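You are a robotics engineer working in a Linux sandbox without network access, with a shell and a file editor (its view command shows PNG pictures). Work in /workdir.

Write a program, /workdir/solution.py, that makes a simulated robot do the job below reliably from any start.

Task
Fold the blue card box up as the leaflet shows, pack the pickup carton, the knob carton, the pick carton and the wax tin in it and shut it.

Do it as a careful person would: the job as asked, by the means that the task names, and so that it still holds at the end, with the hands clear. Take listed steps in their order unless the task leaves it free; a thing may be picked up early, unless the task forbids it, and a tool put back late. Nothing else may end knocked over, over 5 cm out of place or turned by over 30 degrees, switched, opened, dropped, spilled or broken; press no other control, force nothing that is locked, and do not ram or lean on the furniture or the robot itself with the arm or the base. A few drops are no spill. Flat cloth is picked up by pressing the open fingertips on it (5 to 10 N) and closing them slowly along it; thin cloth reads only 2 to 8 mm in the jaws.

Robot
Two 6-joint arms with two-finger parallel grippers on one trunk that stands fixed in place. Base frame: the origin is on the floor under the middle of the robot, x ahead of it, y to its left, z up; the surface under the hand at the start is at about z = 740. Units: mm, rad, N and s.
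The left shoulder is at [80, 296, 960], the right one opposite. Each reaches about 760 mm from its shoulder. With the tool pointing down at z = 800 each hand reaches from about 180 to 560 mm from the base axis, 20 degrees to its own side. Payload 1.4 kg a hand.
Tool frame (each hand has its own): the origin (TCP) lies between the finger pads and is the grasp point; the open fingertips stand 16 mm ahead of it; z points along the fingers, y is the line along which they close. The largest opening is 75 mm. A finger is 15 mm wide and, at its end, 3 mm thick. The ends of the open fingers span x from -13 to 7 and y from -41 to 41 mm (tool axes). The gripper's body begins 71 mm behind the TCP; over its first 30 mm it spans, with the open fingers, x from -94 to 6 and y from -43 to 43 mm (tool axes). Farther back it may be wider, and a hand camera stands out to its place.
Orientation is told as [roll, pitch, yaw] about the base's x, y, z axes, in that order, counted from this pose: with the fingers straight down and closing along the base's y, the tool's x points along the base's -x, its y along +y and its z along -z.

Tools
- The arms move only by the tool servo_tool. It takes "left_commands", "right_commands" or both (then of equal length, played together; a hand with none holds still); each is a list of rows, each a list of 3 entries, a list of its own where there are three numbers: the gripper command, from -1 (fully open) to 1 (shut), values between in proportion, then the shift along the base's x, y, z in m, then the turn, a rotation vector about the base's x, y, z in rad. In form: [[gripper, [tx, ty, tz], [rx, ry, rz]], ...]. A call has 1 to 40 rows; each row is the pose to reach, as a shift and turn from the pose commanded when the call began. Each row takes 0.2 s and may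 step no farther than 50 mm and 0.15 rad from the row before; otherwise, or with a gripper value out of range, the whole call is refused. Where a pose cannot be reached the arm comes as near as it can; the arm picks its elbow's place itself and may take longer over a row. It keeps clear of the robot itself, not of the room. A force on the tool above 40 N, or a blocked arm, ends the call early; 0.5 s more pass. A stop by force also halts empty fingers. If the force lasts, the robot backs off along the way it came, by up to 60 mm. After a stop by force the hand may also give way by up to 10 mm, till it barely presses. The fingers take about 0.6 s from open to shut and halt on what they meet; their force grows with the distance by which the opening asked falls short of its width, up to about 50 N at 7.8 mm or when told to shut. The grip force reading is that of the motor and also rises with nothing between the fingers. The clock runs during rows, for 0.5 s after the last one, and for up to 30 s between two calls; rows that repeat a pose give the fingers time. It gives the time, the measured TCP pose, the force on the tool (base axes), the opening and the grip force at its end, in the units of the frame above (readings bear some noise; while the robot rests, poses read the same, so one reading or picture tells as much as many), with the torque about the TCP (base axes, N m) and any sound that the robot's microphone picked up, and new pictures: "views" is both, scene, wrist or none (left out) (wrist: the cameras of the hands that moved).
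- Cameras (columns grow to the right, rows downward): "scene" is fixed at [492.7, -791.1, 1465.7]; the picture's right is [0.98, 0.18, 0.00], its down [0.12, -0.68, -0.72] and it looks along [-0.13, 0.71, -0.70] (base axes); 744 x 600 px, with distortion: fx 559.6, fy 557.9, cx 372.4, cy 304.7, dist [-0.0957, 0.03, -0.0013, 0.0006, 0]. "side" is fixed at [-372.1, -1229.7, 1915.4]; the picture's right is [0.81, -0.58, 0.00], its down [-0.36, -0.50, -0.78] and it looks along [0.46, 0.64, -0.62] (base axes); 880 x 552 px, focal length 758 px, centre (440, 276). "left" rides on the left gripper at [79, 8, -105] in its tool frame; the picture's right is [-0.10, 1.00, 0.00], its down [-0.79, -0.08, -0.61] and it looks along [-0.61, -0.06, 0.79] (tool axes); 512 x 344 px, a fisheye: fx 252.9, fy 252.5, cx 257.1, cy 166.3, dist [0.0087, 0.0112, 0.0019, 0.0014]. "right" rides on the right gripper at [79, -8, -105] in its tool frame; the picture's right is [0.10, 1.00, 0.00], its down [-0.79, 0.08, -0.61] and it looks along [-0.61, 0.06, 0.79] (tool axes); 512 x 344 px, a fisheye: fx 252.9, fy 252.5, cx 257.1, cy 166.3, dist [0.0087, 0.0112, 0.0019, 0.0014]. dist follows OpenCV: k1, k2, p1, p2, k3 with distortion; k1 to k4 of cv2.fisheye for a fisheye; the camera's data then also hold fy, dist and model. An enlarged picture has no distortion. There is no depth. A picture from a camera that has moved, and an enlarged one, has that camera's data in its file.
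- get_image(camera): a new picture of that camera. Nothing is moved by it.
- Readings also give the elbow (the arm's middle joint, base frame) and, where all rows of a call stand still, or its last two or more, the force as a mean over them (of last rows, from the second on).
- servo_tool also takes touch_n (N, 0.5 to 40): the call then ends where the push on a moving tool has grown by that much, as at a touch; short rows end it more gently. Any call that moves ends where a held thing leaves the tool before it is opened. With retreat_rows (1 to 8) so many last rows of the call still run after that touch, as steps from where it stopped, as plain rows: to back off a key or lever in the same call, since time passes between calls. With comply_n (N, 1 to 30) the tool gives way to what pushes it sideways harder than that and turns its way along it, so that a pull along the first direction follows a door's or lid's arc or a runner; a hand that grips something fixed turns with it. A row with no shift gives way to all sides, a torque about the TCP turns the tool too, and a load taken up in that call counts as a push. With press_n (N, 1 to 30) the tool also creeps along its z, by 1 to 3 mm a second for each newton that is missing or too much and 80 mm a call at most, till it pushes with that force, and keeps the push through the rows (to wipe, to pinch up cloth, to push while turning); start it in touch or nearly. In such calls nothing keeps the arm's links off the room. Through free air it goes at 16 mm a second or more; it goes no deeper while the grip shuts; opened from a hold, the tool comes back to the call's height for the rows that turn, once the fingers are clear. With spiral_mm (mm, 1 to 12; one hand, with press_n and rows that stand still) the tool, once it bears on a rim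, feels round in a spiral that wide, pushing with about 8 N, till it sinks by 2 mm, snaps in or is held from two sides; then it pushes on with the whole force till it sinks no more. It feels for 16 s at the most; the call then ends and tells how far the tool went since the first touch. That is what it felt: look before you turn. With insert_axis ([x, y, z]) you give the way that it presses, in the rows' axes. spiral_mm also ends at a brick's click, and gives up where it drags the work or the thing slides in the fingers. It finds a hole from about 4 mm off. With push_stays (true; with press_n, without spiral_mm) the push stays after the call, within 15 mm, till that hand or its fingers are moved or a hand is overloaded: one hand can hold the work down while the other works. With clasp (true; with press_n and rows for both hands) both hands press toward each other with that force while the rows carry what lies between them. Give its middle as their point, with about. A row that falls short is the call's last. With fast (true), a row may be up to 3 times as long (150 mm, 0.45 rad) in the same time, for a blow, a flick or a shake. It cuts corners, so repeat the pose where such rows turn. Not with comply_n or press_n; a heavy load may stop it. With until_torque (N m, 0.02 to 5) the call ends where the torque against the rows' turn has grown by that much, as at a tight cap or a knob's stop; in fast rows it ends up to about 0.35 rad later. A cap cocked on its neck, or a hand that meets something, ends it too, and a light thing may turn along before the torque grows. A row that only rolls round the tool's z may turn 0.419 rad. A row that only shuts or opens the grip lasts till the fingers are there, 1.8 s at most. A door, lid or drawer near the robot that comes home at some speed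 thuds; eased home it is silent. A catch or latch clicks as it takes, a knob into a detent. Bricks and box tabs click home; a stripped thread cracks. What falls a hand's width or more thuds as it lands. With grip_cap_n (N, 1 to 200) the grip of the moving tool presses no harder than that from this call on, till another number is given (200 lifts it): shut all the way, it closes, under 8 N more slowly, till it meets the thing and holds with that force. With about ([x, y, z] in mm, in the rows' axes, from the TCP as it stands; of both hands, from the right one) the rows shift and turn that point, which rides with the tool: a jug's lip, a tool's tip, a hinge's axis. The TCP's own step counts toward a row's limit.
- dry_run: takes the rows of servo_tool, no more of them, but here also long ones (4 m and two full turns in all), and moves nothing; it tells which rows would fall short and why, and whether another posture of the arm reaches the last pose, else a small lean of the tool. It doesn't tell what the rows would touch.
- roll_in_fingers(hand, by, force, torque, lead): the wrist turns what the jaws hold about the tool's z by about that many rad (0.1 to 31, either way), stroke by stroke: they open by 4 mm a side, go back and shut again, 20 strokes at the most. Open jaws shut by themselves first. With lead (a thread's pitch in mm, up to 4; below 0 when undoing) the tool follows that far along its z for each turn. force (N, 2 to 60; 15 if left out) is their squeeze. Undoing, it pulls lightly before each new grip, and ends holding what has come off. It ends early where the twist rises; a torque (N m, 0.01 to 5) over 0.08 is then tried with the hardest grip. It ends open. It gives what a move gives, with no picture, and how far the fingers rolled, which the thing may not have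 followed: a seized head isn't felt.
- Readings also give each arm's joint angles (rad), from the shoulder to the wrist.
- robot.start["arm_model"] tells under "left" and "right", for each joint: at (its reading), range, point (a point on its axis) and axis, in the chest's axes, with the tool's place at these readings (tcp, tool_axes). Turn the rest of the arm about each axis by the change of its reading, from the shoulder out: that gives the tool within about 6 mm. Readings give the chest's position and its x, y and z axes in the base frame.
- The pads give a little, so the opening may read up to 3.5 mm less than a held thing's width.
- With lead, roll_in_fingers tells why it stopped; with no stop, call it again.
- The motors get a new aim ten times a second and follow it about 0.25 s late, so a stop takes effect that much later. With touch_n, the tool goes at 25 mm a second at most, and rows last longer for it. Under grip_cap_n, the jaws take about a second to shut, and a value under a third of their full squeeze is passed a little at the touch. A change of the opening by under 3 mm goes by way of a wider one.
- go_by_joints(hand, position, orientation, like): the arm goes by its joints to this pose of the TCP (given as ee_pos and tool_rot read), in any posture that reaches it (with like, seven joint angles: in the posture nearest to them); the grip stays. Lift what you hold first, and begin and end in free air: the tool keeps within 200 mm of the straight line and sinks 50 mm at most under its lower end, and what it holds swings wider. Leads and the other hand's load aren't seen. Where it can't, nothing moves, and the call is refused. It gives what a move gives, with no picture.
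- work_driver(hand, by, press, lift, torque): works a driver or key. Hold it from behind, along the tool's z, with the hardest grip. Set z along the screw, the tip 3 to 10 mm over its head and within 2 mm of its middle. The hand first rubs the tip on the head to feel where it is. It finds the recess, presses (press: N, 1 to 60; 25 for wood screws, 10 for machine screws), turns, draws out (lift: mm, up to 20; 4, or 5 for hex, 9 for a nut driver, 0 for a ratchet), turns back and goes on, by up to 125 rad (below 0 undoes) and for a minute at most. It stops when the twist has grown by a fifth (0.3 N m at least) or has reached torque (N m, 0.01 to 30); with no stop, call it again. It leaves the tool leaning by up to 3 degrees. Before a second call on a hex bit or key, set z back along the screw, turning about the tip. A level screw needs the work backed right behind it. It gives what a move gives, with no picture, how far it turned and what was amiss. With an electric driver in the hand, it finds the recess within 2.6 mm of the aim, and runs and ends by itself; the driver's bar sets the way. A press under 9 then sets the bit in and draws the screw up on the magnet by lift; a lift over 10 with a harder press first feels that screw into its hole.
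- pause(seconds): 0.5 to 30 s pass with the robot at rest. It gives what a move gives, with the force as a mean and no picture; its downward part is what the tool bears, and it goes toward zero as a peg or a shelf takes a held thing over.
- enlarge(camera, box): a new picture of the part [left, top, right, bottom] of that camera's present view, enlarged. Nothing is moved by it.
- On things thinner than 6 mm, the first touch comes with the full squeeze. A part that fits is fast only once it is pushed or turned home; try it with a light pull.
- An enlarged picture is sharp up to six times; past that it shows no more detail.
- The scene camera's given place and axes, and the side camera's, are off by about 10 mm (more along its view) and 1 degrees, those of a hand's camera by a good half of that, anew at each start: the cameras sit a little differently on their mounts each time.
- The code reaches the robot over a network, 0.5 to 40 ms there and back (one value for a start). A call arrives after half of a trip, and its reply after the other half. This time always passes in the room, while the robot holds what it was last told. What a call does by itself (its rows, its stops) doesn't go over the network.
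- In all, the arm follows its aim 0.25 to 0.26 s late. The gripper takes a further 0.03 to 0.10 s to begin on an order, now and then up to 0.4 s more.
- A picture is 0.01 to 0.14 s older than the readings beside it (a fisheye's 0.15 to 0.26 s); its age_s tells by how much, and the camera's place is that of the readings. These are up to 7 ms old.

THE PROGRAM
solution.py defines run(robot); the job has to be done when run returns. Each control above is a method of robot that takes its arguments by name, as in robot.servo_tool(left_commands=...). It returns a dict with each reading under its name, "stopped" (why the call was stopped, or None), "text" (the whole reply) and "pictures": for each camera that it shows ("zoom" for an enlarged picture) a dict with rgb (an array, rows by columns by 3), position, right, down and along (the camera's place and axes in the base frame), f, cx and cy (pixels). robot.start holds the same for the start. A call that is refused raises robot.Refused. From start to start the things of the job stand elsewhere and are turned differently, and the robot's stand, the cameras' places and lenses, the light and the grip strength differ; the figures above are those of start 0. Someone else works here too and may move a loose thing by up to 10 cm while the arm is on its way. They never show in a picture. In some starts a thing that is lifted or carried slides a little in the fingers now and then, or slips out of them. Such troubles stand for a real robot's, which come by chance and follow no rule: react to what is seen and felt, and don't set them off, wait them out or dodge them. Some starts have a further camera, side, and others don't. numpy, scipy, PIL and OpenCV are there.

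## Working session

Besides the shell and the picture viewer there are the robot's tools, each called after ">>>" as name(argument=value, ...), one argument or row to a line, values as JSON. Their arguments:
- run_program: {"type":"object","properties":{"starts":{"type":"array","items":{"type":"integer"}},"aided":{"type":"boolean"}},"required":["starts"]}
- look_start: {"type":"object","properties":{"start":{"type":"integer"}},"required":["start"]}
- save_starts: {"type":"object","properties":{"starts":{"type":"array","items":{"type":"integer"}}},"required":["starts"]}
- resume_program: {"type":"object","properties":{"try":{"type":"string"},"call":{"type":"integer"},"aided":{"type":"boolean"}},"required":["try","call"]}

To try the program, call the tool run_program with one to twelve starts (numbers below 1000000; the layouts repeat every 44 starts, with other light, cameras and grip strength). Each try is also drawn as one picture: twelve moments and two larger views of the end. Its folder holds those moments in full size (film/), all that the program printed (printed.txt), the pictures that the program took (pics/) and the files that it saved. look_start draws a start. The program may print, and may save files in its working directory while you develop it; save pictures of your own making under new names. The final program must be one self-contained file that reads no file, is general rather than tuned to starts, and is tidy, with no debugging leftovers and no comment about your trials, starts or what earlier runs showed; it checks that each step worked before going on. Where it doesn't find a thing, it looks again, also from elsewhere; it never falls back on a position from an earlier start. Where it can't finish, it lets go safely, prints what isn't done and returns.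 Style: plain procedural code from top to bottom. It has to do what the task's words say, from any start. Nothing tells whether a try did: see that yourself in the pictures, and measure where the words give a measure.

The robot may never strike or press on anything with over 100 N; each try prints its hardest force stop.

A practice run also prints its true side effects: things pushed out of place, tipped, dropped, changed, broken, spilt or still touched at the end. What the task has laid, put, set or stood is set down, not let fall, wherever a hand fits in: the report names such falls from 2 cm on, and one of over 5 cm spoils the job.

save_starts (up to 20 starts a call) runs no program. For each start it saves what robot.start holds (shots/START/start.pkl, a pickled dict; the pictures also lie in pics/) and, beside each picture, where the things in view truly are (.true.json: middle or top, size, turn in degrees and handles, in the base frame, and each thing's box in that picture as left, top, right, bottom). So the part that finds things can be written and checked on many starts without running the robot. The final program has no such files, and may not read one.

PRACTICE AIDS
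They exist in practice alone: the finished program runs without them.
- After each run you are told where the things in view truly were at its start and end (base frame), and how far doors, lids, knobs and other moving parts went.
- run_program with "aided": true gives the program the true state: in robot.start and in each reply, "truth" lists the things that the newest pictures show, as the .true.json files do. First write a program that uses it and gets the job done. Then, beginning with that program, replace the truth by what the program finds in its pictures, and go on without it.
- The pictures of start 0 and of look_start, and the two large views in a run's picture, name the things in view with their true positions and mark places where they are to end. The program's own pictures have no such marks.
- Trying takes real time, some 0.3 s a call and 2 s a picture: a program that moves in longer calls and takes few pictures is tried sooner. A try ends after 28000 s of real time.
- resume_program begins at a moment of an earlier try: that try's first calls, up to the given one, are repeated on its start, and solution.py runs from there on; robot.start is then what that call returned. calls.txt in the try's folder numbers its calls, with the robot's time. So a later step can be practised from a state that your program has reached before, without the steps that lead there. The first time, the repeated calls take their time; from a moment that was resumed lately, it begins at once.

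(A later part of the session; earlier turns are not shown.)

```bash
sed -n 621,1180p /workdir/solution.py
```

```text
def plan_hold(hand, states, spots, others):
    """The best way for this hand to press the box down, clear of the folding and the other arm."""
    spots = [s for s in spots if over_floor(states[0], s[0], s[1], 0)[0] > room['near'] + 25]
    if not spots:
        return -99, None
    tips = np.array([over_floor(states[0], u, v, 2 * HALF_CARD) for u, v, _ in spots])
    spot, pose = np.divmod(np.arange(len(spots) * len(HOLD_POSES)), len(HOLD_POSES))
    R = np.array([R for _, R in HOLD_POSES])[pose]
    cost = (np.array([lean for lean, _ in HOLD_POSES])[pose] / 12) ** 2 + np.array(spots)[spot, 2]
    q, slack = inverse(hand, tips[spot] - R @ TIP, R)
    usable = np.flatnonzero(off_limits(slack) > 0)
    best = (-99, None)
    for chunk in np.array_split(usable[np.argsort(cost[usable])], 1 + len(usable) // 150):
        if not len(chunk) or best[0] > AMPLE - cost[chunk[0]]:
            break
        balls = balls_at(hand, q[chunk], np.zeros(len(chunk)))
        aims = aims_for(hand, q[chunk], np.r_[-15 * UP, 0, 0, 0])
        least = np.min([off_limits(slack[chunk]), off_room(balls), off_robot(hand, q[chunk], aims), 1.5 * off_panels(balls, states)], 0)
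        for pose in (q[chunk], aims):
            fair = least > max(best[0], -15)
            if fair.any():
                least[fair] = np.minimum(least[fair], off_arm(balls_at(hand, pose[fair], np.zeros(fair.sum())), others) + 4 * (pose is aims))
        score = np.minimum(least, AMPLE) - cost[chunk] * np.clip(least / AMPLE, 0, 0.9)
        k = chunk[score.argmax()]
        if score.max() > best[0]:
            best = (score.max(), (spots[spot[k]][:2], R[k]))
    return best


def plan(box, make_way, grasps, touched=(), states=None, spots=None, off_more=None):
    """The best grasp for a move and, if spots are given, how the other hand holds the box.

    off_more gives a further clearance from the grasp and the arm's balls.
    """
    still = [name for name in FOLDS if name not in carried_by(touched)]
    rated = []
    for cost, grasp in grasps:
        balls, least = sweep(grasp['hand'], make_way(grasp))
        if least > -20:
            least = min(least, 1.5 * off_panels(balls, [box], still).min() + 6)
            if off_more:
                least = min(least, off_more(grasp, balls))
        score = min(least, AMPLE) - cost * np.clip(least / AMPLE, 0, 0.9)
        rated.append((score, grasp))
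    best = NO_PLAN
    for score, grasp in sorted(rated, key=lambda option: -option[0])[:10]:
        if best is not NO_PLAN and (score <= best.score or best.score > 12):
            break
        balls, hold = claimed(grasp['hand'], make_way(grasp)), None
        if spots is not None:
            held, hold = plan_hold(OTHER[grasp['hand']], states, spots, balls)
            score = min(score, held)
        if best is NO_PLAN or score > best.score:
            best = Plan(score, grasp['hand'], grasp, balls, hold)
    return best


def plan_lift(box, name):
    def on_table(grasp, _=None):
        return lift_way(box, name, grasp)[1].p[0] - room['near'] - 8 - 36 * (name in ('side-', 'wing-'))
    reach = {'wing': 12, 'inner': 18}.get(name.rstrip('+-'), 35)  # the inner wall has tabs farther out
    grasps = options(hand=('right', 'left'), flip=(1, -1), along=(0, -reach, reach), pitch=(3, -3))
    grasps = [option for option in grasps if on_table(option[1]) > -4]
    return plan(box, lambda grasp: lift_way(box, name, grasp), grasps, [name], off_more=on_table)


def fold_way(box, name, grasp, over):
    return (ear_way if 'ear' in name else push_way)(box, name, grasp, over)


def plan_fold(box, name, over):
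    if 'ear' in name:
        grasps = options(hand=('left', 'right'), yaw=(0, 180), lean=(20, 35), pitch=(0, -15, 15, -30, 30))
    else:
        reach = 15 if name.startswith('wing') else 45
        grasps = options(hand=('right', 'left'), flip=(1, -1), along=(0, -reach, reach), pitch=(0, -12, 12, -22, 22))
    if 'lid' in lineage(name):
        spots = ON_LID
    else:
        spots = ON_FLOOR + (ON_FRONT if name.startswith('side') and box['inner'] < 5 else [])

    def key_poses(grasp):
        before, swing, overbend, after = fold_way(box, name, grasp, over)
        return before + swing[3::3] + overbend + after[-1:]
    states = [{**box, name: angle} for angle in np.linspace(box[name], over, 5)]
    return plan(box, key_poses, grasps, [name], states, spots)


def plan_roll(box):
    def key_poses(grasp):
        way = reroll_way(box, grasp) if is_rolled(box) else roll_way(box, grasp)[::2]
        return way + [astride_front(box, grasp, 19, 31, 12), astride_front(box, grasp, 70, 38)]
    states = [state for state, _ in roll_states(box)[::2]]
    return plan(box, key_poses, options(hand=('left',), pitch=(0, -6, 6)), ['front', 'side+', 'side-'], states,
                [spot for spot in ON_FLOOR if abs(spot[0]) < 40 and spot[1] < 0])


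def plan_seat(box, mark):
    grasps = options(hand=('left', 'right'), yaw=(90, -90, 55, -55, 125, -125), pitch=(0, -12, 12, -24))
    return plan(box, lambda grasp: seat_way(box, mark, grasp)[::3], grasps, ['side' + mark])


def plan_press(box, u):
    grasps = options(hand=('left', 'right'), yaw=(35, -35, 0, 70, -70), pitch=(0, -8, 8))
    return plan(box, lambda grasp: press_way(box, u, grasp)[:5:2], grasps, FOLDS)


def standing_walls(box):
    return [name for name in ('front', 'side-', 'side+') if 70 < box[name] < 105]


def drag_point(box):
    return np.r_[point(box, 'floor', 0, -60)[:2], 0]


def plan_move(box, goal):
    """How to move the box: by a wall, or, while none stands, by pressing on it."""
    walls = standing_walls(box)
    if not walls:
        grasps = options(hand=('right', 'left'), yaw=(0, 30, -30, 60, -60), pitch=(0, -12, -24))
        return plan(box, lambda grasp: drag_way(drag_point(box), drag_point(goal), grasp), grasps)
    grasps = options(hand=('right', 'left'), wall=walls, flip=(1, -1), along=(0, -40, 40), pitch=(0, -15, 15, -28, 28))

    def key_poses(grasp):
        return [pinch_wall(state, grasp['wall'], grasp, height, 36) for state in (box, goal) for height in (25, 80)]
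    if box['back'] > 25:
        grasps = sorted(grasps, key=lambda option: -min(12, off_panels(
            sweep(option[1]['hand'], key_poses(option[1])[:2])[0], [box], carried_by(['back'])).min()))[:60]
    return plan(box, key_poses, grasps, FOLDS)


# ---------------------------------------------------------------- moving the arms

link = {}  # the robot
now = {}  # its latest readings
# For each arm: its goal (a way point), the aim last sent, the lead that makes up for joint
# friction, the true joints less the read ones, and where it holds the box down, if it does.
arms = {}
box = {}  # the box as it is believed to be
locked = []  # the folds that the tabs hold


def measured(hand):
    R = Rotation.from_euler('xyz', now[hand + '_tool_rot']).as_matrix() @ DOWNWARD
    return Way(np.array(now[hand + '_ee_pos'], float), R, opening(hand))


def opening(hand):
    return float(np.clip(now[hand + '_finger_gap'], 0, 75))


def true_joints(hand):
    return joints_at(hand, measured(hand)) + arms[hand]['offset']


def true_pose(hand):
    return Way(*forward(hand, true_joints(hand)), opening(hand))


def goal(hand):
    return arms[hand]['goal']


def balls_of(hand):
    return balls_at(hand, true_joints(hand), opening(hand))


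def between(a, b, s):
    return Way(a.p + (b.p - a.p) * s, from_rotvec(to_rotvec(b.R @ a.R.T) * s) @ a.R, b.gap,
               a.load + (b.load - a.load) * s)


def apart(a, b):
    return norm(a.p - b.p), norm(to_rotvec(a.R @ b.R.T))


def take_note(reply):
    now.update(reply)
    link['clicks'] += reply['text'].count('click')


def reset_aim(hand):
    """Makes the arm's present pose its aim; after a stop the aim is not known exactly."""
    pose = measured(hand)
    arms[hand]['aim'] = pose._replace(gap=arms[hand]['aim'].gap)
    try:
        take_note(link['robot'].go_by_joints(hand=hand, position=now[hand + '_ee_pos'],
                                             orientation=now[hand + '_tool_rot'], like=now[hand + '_joint angles']))
    except link['robot'].Refused:
        pass  # back_off does it again in free air


def send(hand, aims, **extra):
    """Plays aims as rows of servo_tool. Gives False where a held thing slipped out meanwhile."""
    arm, kept = arms[hand], True
    while aims:
        rows, last = [], arm['aim']
        for aim in aims:
            far, turned = apart(last, aim)
            count = 1 + int(max(far / 48, turned / 0.14))
            rows += [between(last, aim, (i + 1) / count) for i in range(count)]
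            last = aim
        commands = [[float(np.clip(1 - row.gap / 37.5, -1, 1)), ((row.p - arm['aim'].p) / 1000).tolist(),
                     to_rotvec(row.R @ arm['aim'].R.T).tolist()] for row in rows[:40]]
        try:
            take_note(link['robot'].servo_tool(**{hand + '_commands': commands}, **extra))
        except link['robot'].Refused as refusal:
            raise Setback(str(refusal)) from None
        arm['aim'], aims, stop = rows[:40][-1], rows[40:], now['stopped']
        short = re.search(r'as far as the arm can: row ([\d, ]+)', now['text'])
        if stop or short and ('would meet' in now['text'] or int(short[1].split(',')[-1]) == len(commands)):
            holding = arms[OTHER[hand]]['aim']
            for each in SIDE:
                reset_aim(each)
            if not stop or 'the robot' in stop or 'other arm' in stop:
                caution['margin'] += 6
            elif 'blocked' in stop:
                caution['force'] = max(0.7, caution['force'] - 0.13)
            if not stop or 'left the tool' not in stop:
                raise Setback(stop or 'the arm fell short')
            kept, aims = False, rows[int(re.search(r'row (\d+)', stop)[1]) - 1:]
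            send(OTHER[hand], [holding])
    return kept


def play(hand, rows):
    """Sends true way points, making up for the joints' offsets, friction and give."""
    arm, aims = arms[hand], []
    lead, before = arm['lead'], joints_at(hand, arm['goal'])
    for row in rows:
        q, slack = inverse(hand, row.p, row.R)
        lead = np.clip(lead + 1.5 * (q - before), np.minimum(-JOINT_FRICTION, lead), np.maximum(JOINT_FRICTION, lead))
        aim, before = aims_for(hand, q, row.load) + lead, q
        if min(slack, (aim - JOINT_MIN).min(), (JOINT_MAX - aim).min()) < -0.09:
            raise Setback('out of reach')
        aims.append(Way(*forward(hand, np.clip(aim, JOINT_MIN + 0.006, JOINT_MAX - 0.006)), row.gap))
    arm.update(goal=rows[-1], lead=lead)
    return send(hand, aims)


def move(hand, *ways, step=30):
    """Goes through way points, at most `step` mm a row."""
    rows, last = [], goal(hand)
    for way in ways:
        far, turned = apart(last, way)
        change = way.gap - last.gap
        count = max(1, int(np.ceil(max(far / step, turned / min(0.12, step / 60), abs(change) / max(1.5 * step, 6.5),
                                       norm((way.load - last.load)[:3]) / 3) - 1e-6)))
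        stages = max(1, min(count, int(abs(change) / 3.2)))  # the fingers take no smaller steps
        for s in np.arange(1, count + 1) / count:
            rows.append(between(last, way, s)._replace(gap=last.gap + change * np.ceil(s * stages - 1e-9) / stages))
        last = way
    return play(hand, rows)


def grip(hand, gap, rows=3):
    return play(hand, [goal(hand)._replace(gap=gap)] * rows)


def settle(hand, within=1.2, times=2):
    """Makes up for what the joints' friction has left of the way."""
    arm = arms[hand]
    for _ in range(times):
        if norm(true_pose(hand).p - goal(hand).p) < within:
            return
        short = joints_at(hand, goal(hand)) - true_joints(hand)
        arm['lead'] = np.clip(arm['lead'] + short * (1 + 0.5 * (short * arm['lead'] < 0)),
                              -3 * JOINT_FRICTION, 3 * JOINT_FRICTION)
        play(hand, [goal(hand)])


def steer(hand, ways, bias):
    """Goes through way points shifted by a bias. Gives the bias that would have led to the last one."""
    move(hand, *(way._replace(p=way.p + bias) for way in ways), step=6)
    return bias + ways[-1].p - true_pose(hand).p


def wait(seconds):
    take_note(link['robot'].pause(seconds=seconds))
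    if now['stopped']:
        for hand in SIDE:
            reset_aim(hand)
        raise Setback(now['stopped'])


def set_offset(hand, offset):
    """Takes a new estimate of the joints' offsets without moving the arm."""
    arm = arms[hand]
    p, R = forward(hand, joints_at(hand, arm['goal']) + offset - arm['offset'])
    arm.update(goal=arm['goal']._replace(p=p, R=R), offset=offset)


def raised(hand, p, R, height):
    """Joint angles for these poses, lifted until the hand's lowest point is at this height."""
    corners = np.array([(0, 40, 16), (0, -40, 16), (90, 0, -115), (-94, 43, -71), (-94, -43, -71)])
    lowest = p[..., 2] + (R[..., 2, :] @ corners.T).min(-1)
    q = inverse(hand, p + np.maximum(0, height - lowest)[..., None] * UP, R)[0]
    return np.clip(q, JOINT_MIN + 0.05, JOINT_MAX - 0.05)


def route(hand, target, detours=0):
    """The joint angles of the best way to the target, whether the other arm is clear of it, and whether all is."""
    start, other, best = goal(hand), balls_of(OTHER[hand]), None
    ends = np.array([joints_at(hand, start), joints_at(hand, target)])

    def above(way, height, aside=0, inward=0):
        return raised(hand, way.p + [0, SIDE[hand] * aside, 0] + inward * ([60, 300 * SIDE[hand], way.p[2]] - way.p), way.R, height)

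    def ways():
        for height, first, last in product((815, 860, 920, 990), (0, 130), (0, 130)):
            low = min(height, 860) if first or last else height
            yield [above(start, low), above(start, height if first else low, first),
                   above(target, height if last else low, last), above(target, low)], not (first or last)
        for aside, (first, last) in product((0, -250), ((0, 0.2), (0.2, 0), (0.2, 0.2), (0, 0.35), (0.35, 0))):
            yield [above(start, 815), above(start, 860, aside * first, first),
                   above(target, 860, aside * last, last), above(target, 815)], True
        for _ in range(detours):
            via = np.clip(ends[0] + link['lots'].normal(0, 0.4, 6) - [0.3, 0, 0, 0, 0, 0], JOINT_MIN + 0.1, JOINT_MAX - 0.1)
            yield [above(start, 815), raised(hand, *forward(hand, via), 860), above(target, 860), above(target, 815)], True
    for stops, will_do in ways():
        stops = [ends[0], *stops, ends[1]]
        legs = [np.linspace(a, b, 2 + int(np.abs(b - a).max() / 0.06))[1:] for a, b in zip(stops, stops[1:])
                if np.abs(b - a).max() > 1e-3]
        legs = [raised(hand, *forward(hand, leg), 815) if 0 < i < len(legs) - 1 else leg for i, leg in enumerate(legs)]
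        q = np.vstack([ends[:1], *legs])
        balls = balls_at(hand, q, np.full(len(q), max(target.gap, opening(hand))))
        laden = off_bulky(forward(hand, q)[0]) - 50 * carrying(hand)
        clear = np.array([off_arm(balls, other), off_room(balls), laden, off_stand(hand, q), off_panels(balls, [box])])
        lack = np.maximum(np.minimum(12, clear[:, [0, -1]].min(1) - 3) - clear.min(1), 0)
        cost = 10 * lack.sum() + np.abs(np.diff(q, axis=0)).max(1).sum()
        if best is None or cost < best[0]:
            best = (cost, q, lack[0] < 4 and clear[0, -1] > 0, lack.max() < 4)
        if will_do and not lack.any():
            break
    return best[1:]


def travel(hand, target, has_way=True):
    """Goes over everything to the target; if it has the right of way, the other arm makes room."""
    let_go(hand)
    q, passes, free = route(hand, target)
    if has_way and not passes and arms[OTHER[hand]]['hold'] is None and not is_parked(OTHER[hand]):
        if not route(OTHER[hand], parking(OTHER[hand]), 200)[1]:
            travel(hand, parking(hand), False)
        travel(OTHER[hand], parking(OTHER[hand]), False)
    if not (passes and free):
        q = route(hand, target, 200)[0]
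    set_offset(hand, rad(belief['mean'][OFFSETS[hand]]))
    gap = min(goal(hand).gap, target.gap)
    ways, last = [], q[0]
    for qi in q[1:-1]:
        if np.abs(qi - last).max() > 0.065:
            ways.append(Way(*forward(hand, qi), gap if len(ways) < 2 else target.gap))
            last = qi
    move(hand, *ways, target, step=45)
    if apart(arms[hand]['aim'], measured(hand))[0] > 35:
        reset_aim(hand)
        raise Setback('the arm is not where it was sent')


def parking(hand):
    return Way(np.array([270, 410.0 * SIDE[hand], 990]), DOWNWARD, goal(hand).gap)


def is_parked(hand):
    return norm(goal(hand).p - parking(hand).p) < 40


def park(hand):
    if not is_parked(hand):
        travel(hand, parking(hand))


def stand_aside(plan):
    """Parks the idle arm if it is in the way of a plan."""
    if off_arm(plan.balls, balls_of(OTHER[plan.hand])).min() < 25:
        park(OTHER[plan.hand])


def carrying(hand):
    return link['laden'] == hand and goal(hand).gap == 0 and opening(hand) > 25


def hold_down(hand, u, v, R, force, height=2 * HALF_CARD):
    """Presses the box on the table with the shut fingertips."""
    def at(above, down=0.0):
        return fingertip(over_floor(box, u, v, height + above), R, 0, -down * UP)
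    if off_arm(claimed(hand, [at(45), at(-2, force)]), balls_of(OTHER[hand])).min() < 9:
        park(OTHER[hand])
    approach(hand, lambda: at(45))
    move(hand, at(7))
    settle(hand, 2)
    lean = deg(np.arccos(-R[2, 2]))
    move(hand, at(-4), at(-2, bearable(max(lean, 2.5 * lean - 42), force)), step=4)
    arms[hand]['hold'] = (u, v)
    expect_slide(2.5)


def brace(hand, force):
    """Changes the force of a hand that holds the box down."""
    way = goal(hand)
    move(hand, fingertip(way.p + way.R @ TIP, way.R, 0, force))


def let_go(hand):
    if arms[hand]['hold'] is not None:
        arms[hand]['hold'] = None
        way = goal(hand)
        move(hand, shifted(way, 2 * UP), shifted(way, 10 * UP), step=8)
        expect_slide(2.5)


def back_off():
    """After a setback: takes all force off, lets go of the box and lifts both hands clear."""
    order = sorted(SIDE, key=lambda each: arms[each]['hold'] is not None)
    for hand in order:
        pose, asked = true_pose(hand), goal(hand).gap
        arms[hand].update(goal=pose._replace(gap=asked), lead=np.zeros(6), hold=None)
        opened = min(75, pose.gap + 16) if pose.gap > 42 else 75
        grip(hand, opened if pose.gap > 3 and not carrying(hand) else asked, 4)
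    for hand in order + order[:1]:
        pose = true_pose(hand)
        if pose.p[2] < 842:
            arms[hand]['goal'] = pose._replace(gap=goal(hand).gap)
            try:
                move(hand, Way(*forward(hand, raised(hand, pose.p + 15 * UP, pose.R, 830)), goal(hand).gap), step=15)
            except Setback:
                arms[hand]['goal'] = true_pose(hand)._replace(gap=goal(hand).gap)  # the other hand has to go first
    for hand in order:
        reset_aim(hand)
    expect_slide(8)


# ---------------------------------------------------------------- seeing the box
# One Gaussian belief holds the box's state and, for each arm, its joints' lasting offsets,
# their further offsets in the present posture, and its camera's offset on its mount.

STATE_KEYS = ['x', 'y', 'turn'] + FOLDS
OFFSETS, POSTURE, MOUNT = ({hand: len(STATE_KEYS) + 18 * i + 6 * k + np.arange(6) for i, hand in enumerate(SIDE)}
                           for k in range(3))
belief = {}
lenses = {}
# A picture: the arm's joints and opening, the other arm's balls, whether the hand carries a spare, the
# pixels that no arm covers, the colours, their blueness (1 on the card, 0 or less elsewhere) and its contrast.
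Shot = namedtuple('Shot', 'hand q gap others laden seen rgb blue contrast', defaults=[None] * 5)
Camera = namedtuple('Camera', 'position axes lens')
Edges = namedtuple('Edges', 'points pixels normals panel weight')


def start_belief(start):
    spread = np.r_[200, 200, 40, np.full(len(FOLDS), 0.3), np.tile(np.r_[[1.2] * 3, [2.2] * 3, [0.3] * 6, [7] * 3, [0.6] * 3], 2)]
    belief.update(mean=np.r_[400, -130, np.zeros(len(spread) - 2)], cov=np.diag(spread ** 2))
    box.update(state_of(belief['mean']))
    for hand in SIDE:
        picture, tool = start['pictures'][hand], measured(hand)
        axes = np.array([picture[k] for k in ('right', 'down', 'along')]).T
        focal, centre = np.array([picture['f'], picture['fy']]), np.array([picture['cx'], picture['cy']])
        flat = (np.moveaxis(np.indices(picture['rgb'].shape[:2])[::-1], 0, -1) - centre) / focal
        bent = angle = norm(flat, axis=-1, keepdims=True) + 1e-9
        for _ in range(4):
            angle = bent / np.polyval([*picture['dist'][::-1], 1], angle * angle)
        lenses[hand] = dict(at=(picture['position'] - tool.p) @ tool.R, dist=picture['dist'], focal=focal,
                            centre=centre, axes=Rotation.from_matrix(tool.R.T @ axes).as_matrix(),
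                            rays=np.concatenate([flat / bent * np.sin(angle), np.cos(angle)], -1),
                            circle=(bent[..., 0] < 1.09).astype(np.uint8))


def state_of(mean):
    return dict(zip(STATE_KEYS, map(float, mean)))


def redraw(index, value, spread):
    belief['mean'][index] = value
    belief['cov'][index] = belief['cov'][:, index] = 0
    belief['cov'][index, index] = np.square(spread)


def expect(spread, values):
    """Sets what a move should have made of some of the box's state."""
    for key, value in values.items():
        redraw(STATE_KEYS.index(key), value, spread / 2 if key == 'turn' else spread)
    box.update(values)


def expect_slide(spread):
    """A touch may have shifted the box, and its raised panels a little."""
    loose = [3 + i for i, name in enumerate(FOLDS) if box[name] > 4 and doubt(name) < 2 and name not in locked]
    belief['cov'][[0, 1, 2], [0, 1, 2]] += np.square([spread, spread, spread / 2.5])
    belief['cov'][loose, loose] += 1.5 ** 2


def doubt(key):
    index = STATE_KEYS.index(key)
    return np.sqrt(belief['cov'][index, index])


def seen_from(shot, mean=None):
    """The tool's true pose at a shot."""
    mean = belief['mean'] if mean is None else mean
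    return forward(shot.hand, shot.q + rad(mean[OFFSETS[shot.hand]] + mean[POSTURE[shot.hand]]))


def camera(shot, mean=None):
    mean = belief['mean'] if mean is None else mean
    (p, R), lens, mount = seen_from(shot, mean), lenses[shot.hand], mean[MOUNT[shot.hand]]
    return Camera(p + R @ (lens['at'] + mount[:3]), R @ from_rotvec(rad(mount[3:])) @ lens['axes'], lens)


def project(cam, points):
    local = (points - cam.position) @ cam.axes
    radius = np.hypot(local[..., 0], local[..., 1]) + 1e-9
    angle = np.minimum(np.arctan2(radius, local[..., 2]), 1.6)
    bent = angle * np.polyval([*cam.lens['dist'][::-1], 1], angle * angle)
    return local[..., :2] * (bent / radius)[..., None] * cam.lens['focal'] + cam.lens['centre']


def on_plane(cam, height):
    """For each pixel, the x and y at which its ray is this high over the table."""
    rays = cam.lens['rays'] @ cam.axes.T
    return cam.position[:2] + rays[..., :2] * (TABLE + height - cam.position[2]) / np.minimum(rays[..., 2:], -0.01)


def sample(image, pixels, order=1):
    return ndimage.map_coordinates(image, [pixels[..., 1], pixels[..., 0]], order=order)


def fill_hull(mask, pixels, value):
    hull = cv2.convexHull(np.round(np.clip(pixels, -2000, 2000) * 8).astype(np.int32))
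    cv2.fillConvexPoly(mask, hull, value, shift=3)


def masked(shot):
    """The shot with the pixels marked that the robot does not cover."""
    cam = camera(shot)
    mask = cam.lens['circle'].copy()
    if cam.position[2] > PLATE[1, 2]:
        mask[on_plane(cam, PLATE[1, 2] - TABLE)[..., 0] < PLATE[1, 0] + 8] = 0
    p, R = seen_from(shot)
    parts = [[(x, f * (shot.gap / 2 + y), TIP[2] - d) for d in (0, 40, 78) for x in (8, -13 - 0.84 * d)
              for y in (0, 3.5 + 0.26 * d)] for f in (-1, 1)]
    parts.append(list(product((-94, -40, 8), (-62, 0, 62), (-95, -58))))
    if shot.laden:
        parts.append(list(product((-48, 40), (-25, 25), (-12, 22))))
    for part in parts:
        fill_hull(mask, project(cam, p + np.array(part) @ R.T), 0)
    ring = np.array([(cos(a), sin(a), 0) for a in range(0, 360, 45)]) @ cam.axes.T
    for group in ([3, 4, 5], [5, 6, 7], [6, 7, 8, 9], [6, 10, 11], [11, 12], [12, 13, 14], list(range(15, len(BALLS)))):
        if ((shot.others[group] - cam.position) @ cam.axes[:, 2]).min() > 5:
            hull = shot.others[group, None] + (RADII[group, None, None] + 5) * ring
            fill_hull(mask, project(cam, hull).reshape(-1, 2), 0)
    return shot._replace(seen=cv2.erode(mask, np.ones((9, 9), np.uint8), borderValue=0))


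def coloured_shot(shot):
    rgb = shot.rgb
    blue = (rgb[..., 2] - rgb[..., 0]) / (rgb.sum(-1) + 40)
    card = blue[blue > 0.1]
    return masked(shot._replace(blue=blue / (np.median(card) if len(card) > 500 else 0.25),
```

```bash
sed -n 1181,1700p /workdir/solution.py
```

```text
                                contrast=rgb[..., 2] - 0.8 * rgb[..., 0]))


def make_shot(hand, picture):
    return coloured_shot(Shot(hand, joints_at(hand, measured(hand)), opening(hand), balls_of(OTHER[hand]), carrying(hand),
                              None, cv2.GaussianBlur(picture['rgb'].astype(np.float32), (0, 0), 0.7)))


def take_shot(hand):
    send(hand, [arms[hand]['aim']], views='wrist')
    pictures = now['pictures'] if hand in now['pictures'] else link['robot'].get_image(camera=hand)['pictures']
    return make_shot(hand, pictures[hand])


def rim_samples(name, spacing=6.0):
    """Points round a panel: u, v, the outward direction, and whether the card is cut there."""
    corners, rows = PANELS[name].outline, []
    hinges = [other for other in FOLDS if name in (other, PANELS[other].parent)]
    for a, b in zip(corners, np.roll(corners, -1, 0)):
        length = norm(b - a)
        along = (b - a) / length
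        cut = all(np.abs((np.array([a, b]) - PANELS[other].hinge) @ PANELS[other].outward).max() > 0.1 for other in hinges)
        rows += [(*(a + along * s), along[1], -along[0], cut) for s in np.arange(4, length - 3, spacing)]
    return np.array([row for row in rows if row[1] < 191 or abs(abs(row[0]) - 50) > 18])  # not at the tabs


RIMS = {name: rim_samples(name) for name in PANELS}


def first_hit(frames, origin, rays):
    """How far along each ray, in ray lengths, it first meets the card."""
    nearest = np.full(len(rays), np.inf)
    for name, (R, t) in frames.items():
        normals = BOUNDS[name][0] @ R.T
        rates = normals @ rays.T + 1e-12
        s = (BOUNDS[name][1] - normals @ (origin - t))[:, None] / rates
        enters, leaves = np.where(rates < 0, s, 0).max(0), np.where(rates > 0, s, np.inf).min(0)
        nearest = np.where(enters < leaves, np.minimum(nearest, enters), nearest)
    return nearest


def edges_in_view(shot, mean, names=PANELS):
    """The places at which the picture should show blue card ending against something else."""
    cam, state = camera(shot, mean), state_of(mean)
    frames = {name: frame(state, name) for name in PANELS}
    parts = []
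    for index, (name, (R, t)) in enumerate(frames.items()):
        if name in names:
            rim, face = RIMS[name], R[:, 2] * np.sign((cam.position - t) @ R[:, 2])
            parts.append(np.c_[rim[:, :2] @ R[:, :2].T + t + HALF_CARD * face, rim[:, 2:4] @ R[:, :2].T,
                               np.tile(face, (len(rim), 1)), rim[:, 4], np.full(len(rim), index)])
    parts = np.vstack(parts)
    parts = parts[sample(shot.seen, project(cam, parts[:, :3]), 0) > 0]
    points, outward, face, cut = parts[:, :3], parts[:, 3:6], parts[:, 6:9], parts[:, 9] > 0
    rays, along = points - cam.position, np.cross(face, outward)
    pixel = norm(rays, axis=1) / cam.lens['focal'][0]
    aside = np.cross(along, rays)
    aside *= (np.sign((aside * outward).sum(1)) / (norm(aside, axis=1) + 1e-9))[:, None]
    brown = -2 * HALF_CARD * (face * aside).sum(1) * cut > 2.2 * pixel  # then both borders of the cut may show
    bare = np.isinf(first_hit(frames, cam.position, rays + 3 * pixel[:, None] * aside))
    index = np.r_[np.flatnonzero(bare | brown), np.flatnonzero(brown)]
    points = np.vstack([points[bare | brown], (points - 2 * HALF_CARD * face)[brown]])
    aside = np.vstack([aside[bare | brown], -aside[brown]])
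    card = first_hit(frames, cam.position, points - cam.position - 2.5 * pixel[index, None] * aside)
    keep = (np.isfinite(card) & ((card - 1) * norm(rays[index], axis=1) > -2 - 3 * pixel[index])
            & (norm(np.cross(along, rays), axis=1) > 70 * pixel)[index])
    points, aside, index = points[keep], aside[keep], index[keep]
    pixels = project(cam, points)
    normals = (project(cam, points + along[index]) - pixels)[:, ::-1] * [1, -1]
    normals *= (np.sign((normals * (project(cam, points + aside) - pixels)).sum(1)) / norm(normals, axis=1))[:, None]
    return Edges(points, pixels, normals, parts[index, 10].astype(int), np.where(cut[index], 1.0, 0.4))


def find_edges(shot, edges, reach):
    """How far along its normal each edge lies in the picture; NaN where there is none."""
    s = np.arange(-reach.max() - 3, reach.max() + 3.1, 0.5)
    lines = edges.pixels[:, None] + edges.normals[:, None] * s[:, None]
    blue, contrast, seen = sample(shot.blue, lines), sample(shot.contrast, lines), sample(shot.seen, lines, 0)
    drop = contrast[:, 3:-7] - contrast[:, 7:-3]
    inside, outside = blue[:, 1:-11], blue[:, 10:-2]
    left, peak, right, s = drop[:, :-2], drop[:, 1:-1], drop[:, 2:], s[6:-6]
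    card = (inside > 0.4) & (inside - outside > 0.3) | (inside > 0.2) & (inside - outside > 0.8)  # lit or in deep shade
    good = (peak >= left) & (peak > right) & (peak > 5) & card & (seen[:, 10:-2] > 0) & (np.abs(s) <= reach[:, None])
    rating = good * np.minimum(inside - outside, 1) * np.exp(-0.7 * (s / reach[:, None]) ** 2)
    i, k = np.arange(len(rating)), rating.argmax(1)
    bend = np.minimum(left[i, k] - 2 * peak[i, k] + right[i, k], -1e-6)
    return np.where(good[i, k], s[k] + np.clip(0.25 * (left[i, k] - right[i, k]) / bend, -0.5, 0.5), np.nan)


def edge_slopes(shot, mean, edges):
    """How each edge moves along its normal, in pixels, with each number of the belief."""
    hand, cam, state, points = shot.hand, camera(shot, mean), state_of(mean), edges.points
    gradient = np.stack([((project(cam, points + 0.5 * e) - edges.pixels) * edges.normals).sum(1) / 0.5
                         for e in np.eye(3)], 1)

    def about(axis, pivot):
        return rad((np.cross(points - pivot, gradient) * axis).sum(1))
    slopes = np.zeros((len(points), len(mean)))
    slopes[:, :2] = gradient[:, :2]
    slopes[:, 2] = about(UP, frame(state)[1])
    for i, name in enumerate(FOLDS):
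        pivot, axes = hinge(state, name)
        moved = [list(PANELS).index(other) for other in carried_by([name])]
        slopes[:, 3 + i] = about(axes[:, 0], pivot) * np.isin(edges.panel, moved)
    q = shot.q + rad(mean[OFFSETS[hand]] + mean[POSTURE[hand]])
    slopes[:, OFFSETS[hand]] = slopes[:, POSTURE[hand]] = -np.stack([about(*j) for j in zip(*joint_axes(hand, q))], 1)
    R = forward(hand, q)[1]
    slopes[:, MOUNT[hand]] = -np.c_[gradient @ R, np.stack([about(axis, cam.position) for axis in R.T], 1)]
    return slopes


def fit(shot, mean, prior, spread, names=PANELS, widest=24.0):
    """Fits a belief (prior, spread) to the named panels' edges. Gives its mean and covariance."""
    mean, cov, stiffness = mean.copy(), spread, np.linalg.inv(spread)
    for widest in np.maximum(widest * 0.62 ** np.arange(8), 2.5):
        edges = edges_in_view(shot, mean, names)
        if len(edges.points) < 8:
            break
        slopes = edge_slopes(shot, mean, edges)
        reach = np.clip(3 * np.sqrt(((slopes @ spread) * slopes).sum(1)), 2.5, widest)
        off = find_edges(shot, edges, reach)
        found = np.isfinite(off)
        slopes, off, scale, change = slopes[found], off[found], np.maximum(reach[found] / 3, 0.8), np.zeros(len(mean))
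        for _ in range(4):
            weight = edges.weight[found] / (1 + ((off - slopes @ change) / scale) ** 2) / np.maximum(scale, 1.5) ** 2
            cov = np.linalg.inv(stiffness + slopes.T * weight @ slopes)
            change = cov @ (slopes.T @ (weight * off) + stiffness @ (prior - mean))
        mean += change
    return mean, (cov + cov.T) / 2


def agreement(shot, mean, names=PANELS, within=1.8):
    """For each edge that should be in view: its panel, its weight, and whether it is there."""
    edges = edges_in_view(shot, mean, names)
    if not len(edges.points):
        return edges.panel, edges.weight, np.zeros(0, bool)
    return edges.panel, edges.weight, np.isfinite(find_edges(shot, edges, np.full(len(edges.points), within)))


def drawn(shot, mean, names):
    """The pixels that these panels should cover."""
    cam, state, mask = camera(shot, mean), state_of(mean), np.zeros_like(shot.seen)
    for name in names:
        corners = outline(state, name)
        rim = np.linspace(corners, np.roll(corners, -1, 0), 8, axis=1).reshape(-1, 3)
        cv2.fillPoly(mask, [np.round(8 * project(cam, rim)).astype(np.int32)], 1, shift=3)
    return mask


def blue_beside(shot, mean, names):
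    """For each pixel that no other panels than these cover: 1 where it is blue, -1 where it is not."""
    return (np.clip(4 * shot.blue, 0, 2) - 1) * shot.seen * (1 - drawn(shot, mean, set(PANELS) - set(names)))


def fit_fold(shot, mean, prior, cov, name, names):
    """Seeks a doubtful fold among all its angles and fits the named panels with it."""
    index, moved = STATE_KEYS.index(name), [other for other in carried_by([name]) if other in names]
    beside = blue_beside(shot, mean, carried_by([name])) / 150

    def turned(angle):
        return np.r_[mean[:index], angle, mean[index + 1:]]

    def rating(trial, among, within):
        _, weight, there = agreement(shot, trial, among, within)
        surprise = np.log1p(((trial[index] - prior[index]) / doubt(name)) ** 2)
        return (weight * (there - 0.4)).sum() + np.clip(beside[drawn(shot, trial, moved) > 0].sum(), -15, 15) - 2 * surprise
    angles = np.arange(-51 if 'ear' in name else 0, 136 if name == 'inner' else 121, 3.0)
    ratings = np.convolve([rating(turned(angle), moved, 3.5) for angle in angles], [0.25, 0.5, 0.25], 'same')
    peaks = np.flatnonzero(ratings == ndimage.maximum_filter1d(ratings, 5))
    narrow = cov.copy()
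    narrow[index, index] = 5 ** 2
    trials = [fit(shot, turned(angle), np.r_[prior[:index], angle, prior[index + 1:]], narrow, names, 12)[0]
              for angle in (prior[index], *angles[peaks[np.argsort(-ratings[peaks])[:2]]])]
    return max(trials, key=lambda trial: rating(trial, names, 1.8))


def search_box(shot, mean, span, turns):
    """The box's place, within a span of the believed one, that best covers the picture's blue."""
    cam, state = camera(shot, mean), state_of(mean)
    frames = {name: frame(state, name) for name in PANELS}
    R, t = frames['floor']
    card, around = [], []
    for name, (Q, s) in frames.items():
        rim = RIMS[name][::6]
        card.append((rim[:, :2] - 6 * rim[:, 2:4]) @ Q[:, :2].T + s)
        around.append((rim[:, :2] + 12 * rim[:, 2:4]) @ Q[:, :2].T + s)
    card, around = np.vstack(card), np.vstack(around)
    around = around[np.isinf(first_hit(frames, cam.position, around - cam.position))]
    local = (np.vstack([card, around]) - t) @ R
    signs = np.r_[np.ones(len(card)), -np.ones(len(around)) * len(card) / len(around)]
    evidence = cv2.GaussianBlur((2 * np.clip(2 * shot.blue, 0, 1) - 1) * shot.seen, (0, 0), 2.5)
    signs_on_blue, best = np.maximum(evidence, 0) + 0.35 * np.minimum(evidence, 0), mean[:3]
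    for span, turns, count in ((span, turns, 21), (span / 7, turns / 7, 7)):
        shifts = np.array([(*best[:2] + d, t[2]) for d in product(np.linspace(-span, span, count), repeat=2)])
        turns = best[2] + np.linspace(-turns, turns, count)
        ratings = np.array([sample(signs_on_blue, project(cam, shifts[:, None] + local @ spin(2, rad(turn)).T), 0) @ signs
                            for turn in turns])
        i, k = np.unravel_index(ratings.argmax(), ratings.shape)
        best = np.r_[shifts[k, :2], turns[i]]
    return best


def quality(shot, mean):
    _, weight, there = agreement(shot, mean)
    return (weight * there).sum() / (weight.sum() + 8)


def widened(cov):
    """The doubt about a box that someone has moved."""
    return cov + np.diag(np.r_[30, 30, 10, np.zeros(len(cov) - 3)] ** 2)


def find_box(shot, names):
    """Fits the named panels, seeking the box if it isn't where it should be. Gives the fit, its prior and its doubt."""
    prior, cov, lost = belief['mean'].copy(), belief['cov'].copy(), doubt('x') > 50
    mean = prior if lost else fit(shot, prior, prior, cov, names)[0]
    _, weight, there = agreement(shot, mean, names)
    if not lost and (weight * there).sum() >= 0.7 * weight.sum():
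        return mean, prior, cov
    start = np.r_[search_box(shot, prior, *((220, 60) if lost else (120, 35))), prior[3:]]
    other = fit(shot, start, prior, cov, names)[0], prior, cov  # it may be the arm that is off
    if lost or quality(shot, other[0]) <= 0.7 or (other[0] - prior) @ np.linalg.solve(cov, other[0] - prior) >= 40:
        other = fit(shot, start, start, widened(cov), names)[0], start, widened(cov)
    return other if quality(shot, other[0]) > quality(shot, mean) + 0.08 else (mean, prior, cov)


def find_lid(shot):
    """Seeks the back wall, the lid and the flap together. Gives the fit, its prior and its doubt."""
    index, moved = [STATE_KEYS.index(name) for name in LID_FOLDS], carried_by(['back'])
    start, cov, found = belief['mean'].copy(), belief['cov'].copy(), []
    cov[index, index] = 5.5 ** 2

    def posed(angles):
        trial = start.copy()
        trial[index] = angles
        return trial
    for moves in range(3):
        beside = blue_beside(shot, start, moved)
        ranked = sorted(product(range(10, 91, 8), range(0, 92, 7), (45, 68, 90)),
                        key=lambda angles: -beside[drawn(shot, posed(angles), moved) > 0].sum())
        for trial in map(posed, [start[index], *ranked[:5]]):
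            spread = widened(cov) if moves else cov
            mean = fit(shot, trial, trial, spread)[0]
            found.append((quality(shot, mean) - 0.1 * (moves > 0), mean, trial, spread))
        best = max(found, key=lambda option: option[0])
        if best[0] > 0.7:
            break
        start[index] = ranked[0]
        start[:3] = search_box(shot, start, 110, 30)
    return best[1:]


def study(shot):
    """Brings the belief up to date with a picture. Tells whether the picture bore it out."""
    redraw(POSTURE[shot.hand], 0, 0.3 + 0.06 * norm(goal(shot.hand).load[:3]))
    loose = [name for name in FOLDS if doubt(name) > 6]
    if 'lid' in loose:
        loose = [name for name in loose if name not in LID_FOLDS]
        mean, prior, cov = find_lid(shot)
        if quality(shot, mean) < 0.6:
            return False
    else:
        mean, prior, cov = find_box(shot, [name for name in PANELS if name not in carried_by(loose)])
    for count, name in enumerate(loose):
        mean = fit_fold(shot, mean, prior, cov, name, [other for other in PANELS if other not in carried_by(loose[count + 1:])])
        prior[STATE_KEYS.index(name)] = mean[STATE_KEYS.index(name)]
    mean, cov = fit(shot, mean, prior, cov, widest=4.0)
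    panel, weight, there = agreement(shot, mean)
    if weight.sum() < 12 or (weight * there).sum() < 0.6 * weight.sum():
        _, weight, near = agreement(shot, belief['mean'], within=5)
        return weight.sum() < 15 or weight.sum() < 60 and (weight * near).sum() > 0.7 * weight.sum()  # too little in view to tell
    before = {name: (box[name], doubt(name)) for name in loose}
    belief.update(mean=mean, cov=cov)
    box.update(state_of(mean))
    for name, (angle, spread) in before.items():  # a fold that was hardly seen stays as doubtful as it was
        own = there[np.isin(panel, [list(PANELS).index(other) for other in carried_by([name]) if other == name or other not in loose])]
        if own.sum() < max(6, 0.5 * len(own)) or doubt(name) > 5:
            expect(spread, {name: angle})
    return True


def fingertips_in(shots, expected):
    """The pixels of the open fingers' tips: only the gripper is dark in all of a hand's pictures."""
    bright = np.max([shot.rgb.max(-1) / np.percentile(shot.rgb.max(-1), 75) for shot in shots], 0)
    dark = np.clip((0.75 - bright) / 0.4, 0, 1)
    labels = ndimage.label(dark > 0.5)[0]
    gripper = labels == np.bincount(labels[-40:, 150:360].ravel(), minlength=2)[1:].argmax() + 1
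    found = []
    for column, row in np.round(expected).astype(int):
        window = np.s_[row - 45:row + 55, column - 45:column + 45]
        part = dark[window] * ndimage.binary_dilation(gripper[window], iterations=2)
        widths = part.sum(1)
        top = np.argmax(widths > 2.5)
        if not 0 < top < 90 or widths[top + 8] > 18:
            return None
        middle = (part[top:top + 2] * np.arange(90)).sum() / widths[top:top + 2].sum()
        found.append([column - 45 + middle, row - 45 + np.interp(2.5, widths[top - 1:top + 1], [top - 1, top])])
    unlike = np.abs(np.diff(found - expected, axis=0))
    return np.ravel(found) if (unlike < [24, 7]).all() else None


def calibrate_mount(shots):
    """Takes the camera's place on its hand from where it shows the open fingertips. Tells whether it does."""
    index, mean = MOUNT[shots[0].hand], belief['mean']
    p, R = seen_from(shots[0])
    tips = p + np.array([(6.5, -39, 16), (6.5, 39, 16)]) @ R.T

    def pixels(change):
        trial = mean.copy()
        trial[index] += change
        return project(camera(shots[0], trial), tips).ravel()
    found = fingertips_in(shots, pixels(0).reshape(2, 2))
    if found is None:
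        return False
    cov = belief['cov'][np.ix_(index, index)]
    for _ in range(4):
        slopes = np.array([(pixels(0.01 * e) - pixels(0)) / 0.01 for e in np.eye(6)]).T
        gain = cov @ slopes.T @ np.linalg.inv(slopes @ cov @ slopes.T + 0.6 ** 2 * np.eye(4))
        mean[index] = gain @ (found - pixels(0) + slopes @ mean[index])
    belief['cov'][np.ix_(index, index)] = cov - gain @ slopes @ cov
    return True


# ---------------------------------------------------------------- seeing the table and the spares

# Length, width and height of each spare, and its place in the box: u, v and turn.
Item = namedtuple('Item', 'length width height slot')
ITEMS = {'pickup carton': Item(82, 46, 26, (8, 0, -90)), 'knob carton': Item(56, 36, 24, (64, 5, -90)),
         'pick carton': Item(50, 38, 18, (-52, 31, 0)), 'wax tin': Item(47, 47, 19, (-52, -29, 0))}
items = {}  # x, y and turn of the spares that are still on the table

MAP = np.stack(np.meshgrid(MAP_CORNER[0] + CELL * np.arange(200), MAP_CORNER[1] + CELL * np.arange(350)), -1)


def item_outline(name, place):
    item = ITEMS[name]
    if item.length == item.width:
        corners = np.array([(cos(a), sin(a)) for a in range(0, 360, 20)])
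    else:
        corners = np.array([(-1, -1), (1, -1), (1, 1), (-1, 1)])
    return corners * [item.length / 2, item.width / 2] @ spin(2, rad(place[2]))[:2, :2].T + place[:2]


def covered(outlines):
    """The map's cells under these convex outlines."""
    cells = np.zeros(MAP.shape[:2], np.uint8)
    for corners in outlines:
        fill_hull(cells, (corners[:, :2] - MAP_CORNER) / CELL, 1)
    return cells > 0


def footprint(states):
    return covered(outline(state, name) for state in states for name in PANELS)


def distance_to(cells):
    return CELL * np.minimum(cv2.distanceTransform((~cells).astype(np.uint8), cv2.DIST_L2, 5), 100)


def on_map(values, points):
    return sample(values, (points[..., :2] - MAP_CORNER) / CELL)


def things(but=None):
    """The cells taken by all that lies about, but for the box and the named spare."""
    return room['clutter'] | covered(item_outline(name, place) for name, place in items.items() if name != but)


def hues(shot):
    """Against the table's colour, as logarithms: green over red, blue over red, and brightness."""
    logs = np.log(shot.rgb + 6)
    hue = np.stack([logs[..., 1] - logs[..., 0], logs[..., 2] - logs[..., 0], logs.max(-1)], -1)
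    x, y = np.moveaxis(on_plane(camera(shot), 0), -1, 0)
    wood = (shot.seen > 0) & (x > room['near'] + 10) & (x < room['near'] + 330) & (np.abs(y + 100) < 450) & (hue[..., 1] < -0.3)
    lens = lenses[shot.hand]
    if wood.sum() > 12000 or 'wood' not in lens:
        lens['wood'] = np.median(hue[wood if wood.any() else shot.seen > 0], 0)
    return np.moveaxis(hue - lens['wood'], -1, 0)


def coloured(name, green, blue, bright):
    """The pixels that have a spare's colour: surely so, and allowing for glare."""
    tint = green - 0.45 * blue
    if name == 'pickup carton':
        grey = (blue < 1.0) & (np.abs(green - 0.35 * blue) < 0.2)
        black = grey & (blue > -0.3) & (bright < np.where(blue > 0.12, -0.6, -1.05))
        return black, black | grey & (blue > 0.12) & (bright < 0.7 * blue - 0.55)
    if name == 'knob carton':
        return (tint > 0.2) & (blue < -0.1) & (green < 0.25), (tint > np.where(bright > 0.17, 0.03, 0.09)) & (blue < 0.4) & (green < 0.3)
    if name == 'pick carton':
        return [(green > least) & (green - 0.6 * blue > 0.05) & (blue - green < 0.35) for least in (0.35, 0.2)]
    return tint < -0.25, tint < -0.13


def silhouette(cam, name, place, base):
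    corners = item_outline(name, place)
    return project(cam, np.array([(*c, TABLE + base + z) for c in corners for z in (0, ITEMS[name].height)]))


def fit_item(shot, name, patch, place, base):
    """Fits a spare's silhouette to a patch of pixels. Gives how well it fits, and the place."""
    cam = camera(shot)
    rows, columns = np.nonzero(patch)
    pad = int(0.6 * max(np.ptp(rows), np.ptp(columns))) + 4
    corner = np.maximum([columns.min() - pad, rows.min() - pad], 0)
    window = np.s_[corner[1]:rows.max() + pad, corner[0]:columns.max() + pad]
    zoom = max(1, 80 // pad)
    own, seen = (cv2.resize(m[window].astype(np.uint8), None, fx=zoom, fy=zoom, interpolation=cv2.INTER_NEAREST)
                 for m in (patch, shot.seen))

    def overlap(trial):
        mask = np.zeros_like(own)
        fill_hull(mask, (silhouette(cam, name, trial, base) - corner + 0.5) * zoom - 0.5, 1)
        whole, shown, common = (cv2.countNonZero(m) for m in (mask, mask & seen, mask & own))
        return common / (shown + cv2.countNonZero(own) - common) - 0.15 * (1 - shown / max(whole, 1))
    place = max((np.r_[place, turn] for turn in range(0, 180, 15)), key=overlap)
    for step in (6, 6, 3, 3, 1.5, 1.5, 0.7):
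        for axis in np.diag([1, 1, 1.5]):
            place = max((place + k * step * axis for k in (0, -1, 1)), key=overlap)
    return overlap(place), place


def foreign(green, blue, bright):
    """The pixels that are not the table, lit or shaded."""
    return (np.abs(green) > 0.17) | (np.abs(blue) > 0.28) | (bright < -1.0)


def patches(mask):
    """The connected parts of a mask, their holes filled."""
    mask = cv2.morphologyEx(mask.astype(np.uint8), cv2.MORPH_CLOSE, np.ones((3, 3)))
    mask = cv2.morphologyEx(ndimage.binary_fill_holes(mask).astype(np.uint8), cv2.MORPH_OPEN, np.ones((4, 4)))
    _, labels, stats, _ = cv2.connectedComponentsWithStats(mask)
    return [labels == label for label in np.flatnonzero(stats[1:, cv2.CC_STAT_AREA] > 80) + 1]


def find_item(shot, name, base=0.0):
    """How well the picture shows this spare, from 0 to 1, and where."""
    cam, hue = camera(shot), hues(shot)
    ground = on_plane(cam, base + 0.7 * ITEMS[name].height)
    steep = norm(ground - cam.position[:2], axis=-1) < 1.7 * (cam.position[2] - TABLE)
    table = (shot.seen > 0) & (ground[..., 0] > room['near'] - 10) & steep
    bare = ~foreign(*hue) | (shot.blue > 0.4)
    masks, best = coloured(name, *hue), (0.0, None)
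    for patch in (patch & table for mask in masks for patch in patches(mask & table)):
        place = ground[patch].mean(0)
        area = cv2.contourArea(cv2.convexHull(silhouette(cam, name, np.r_[place, 0], base).astype(np.float32)))
        if 0.4 < patch.sum() / area < 1.5 and masks[0][patch].mean() > 0.08 and place[0] > room['near'] + 10:
            rating, place = fit_item(shot._replace(seen=table), name, patch, place, base)
            away = cv2.distanceTransform((~patch).astype(np.uint8), cv2.DIST_L2, 3) / np.sqrt(area)
            around = bare[(away > 0.15) & (away < 0.35) & (shot.seen > 0)]
            rating *= min(1, around.sum() / (0.65 * around.size + 1))
            if name in items and norm(place[:2] - items[name][:2]) > 40:
                rating -= 0.3 * on_map(room['clutter'].astype(float), place[None])[0]
            best = max(best, (rating, place), key=lambda found: found[0])
    return best


def map_table(shots):
    """Finds the table's near edge and marks the cells at which the pictures show something else."""
    room['near'] = box['x'] - 100
    ground = np.dstack([MAP, np.full(MAP.shape[:2], TABLE)])
    weights, brightness, odd = [], [], []
    for shot in shots:
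        cam, hue = camera(shot), hues(shot)
        pixels = project(cam, ground)
        weights.append(sample(shot.seen, pixels, 0) * (norm(ground - cam.position, axis=-1) / 300) ** -4)
        brightness.append(sample(hue[2], pixels))
        odd.append(sample(foreign(*hue).astype(np.float32), pixels))
    total = np.sum(weights, 0)
    brightness, odd = (np.sum(np.multiply(weights, values), 0) / (total + 1e-9) for values in (brightness, odd))
    x, y = MAP[0, :, 0], MAP[:, 0, 1]
    step = np.where((total[:, 4:] > 0) & (total[:, :-4] > 0), np.clip(brightness[:, 4:] - brightness[:, :-4], -1, 1), 0)
    expected = (x[2:-2] < box['x'] - 80) & (x[2:-2] > box['x'] - 280)
    room['near'] = x[2 + np.argmax(step[np.abs(y + 100) < 350].mean(0) * expected)]
    clutter = ((odd > 0.55) | (total == 0)) & (distance_to(footprint([box])) > 14) & (MAP[..., 0] > room['near'] + 20)
    room.update(clutter=ndimage.binary_opening(clutter, np.ones((2, 2))), seen=total > 0)


def unmap_items():
    """Takes the spares off the map."""
    own = distance_to(covered(item_outline(name, place) for name, place in items.items()))
    labels = ndimage.label(room['clutter'])[0]
    small = [label for label in np.unique(labels[own < 10]) if (labels == label).sum() * CELL ** 2 < 16000]
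    room['clutter'] &= ~np.isin(labels, small) & (own > 16)


def map_space():
    """Gives the bulky things a height: those at the back lean away, as the leaflets do."""
    bulky = ndimage.binary_opening(ndimage.binary_fill_holes(room['clutter'] & room['seen']), np.ones((14, 14)))
    back = bulky & (MAP[..., 0] > room['near'] + 300)
    tops = np.maximum(85 * (bulky & ~back), np.minimum(1.8 * CELL * np.maximum.accumulate(back, 1).cumsum(1), 290))
    solid = tops.T[::2, ::2, None] > 2 * CELL * np.arange(50)
    room['space'] = 2 * CELL * (ndimage.distance_transform_edt(~solid) - ndimage.distance_transform_edt(solid))


# ---------------------------------------------------------------- looking

def viewpoint(target, height, yaw=0, pitch=0, roll=0, gap=75):
    """The pose whose camera, this high over the target, has it in the free half of its picture."""
    R = spin(2, rad(yaw)) @ spin(1, rad(pitch)) @ spin(0, rad(roll)) @ DOWNWARD
    ray = R @ [-sin(20), 0, cos(20)]
    return Way(target + ray * height / ray[2] - R @ [79, 0, -105], R, gap)


def raised_folds():
    """The folds that are bent and free to move."""
    return [name for name in FOLDS if abs(box[name]) > 8 and name not in locked + ['top']]


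def study_afresh(shot):
    """Studies a picture again, as if the angles of the raised panels in it were not known."""
    cov, shown = belief['cov'].copy(), edges_in_view(shot, belief['mean']).panel
    doubted = {name: box[name] for name in raised_folds() if list(PANELS).index(name) in shown and doubt(name) <= 6}
    expect(12, doubted)
    if doubted and study(shot):
        return True
    belief['cov'] = cov
    return False
```

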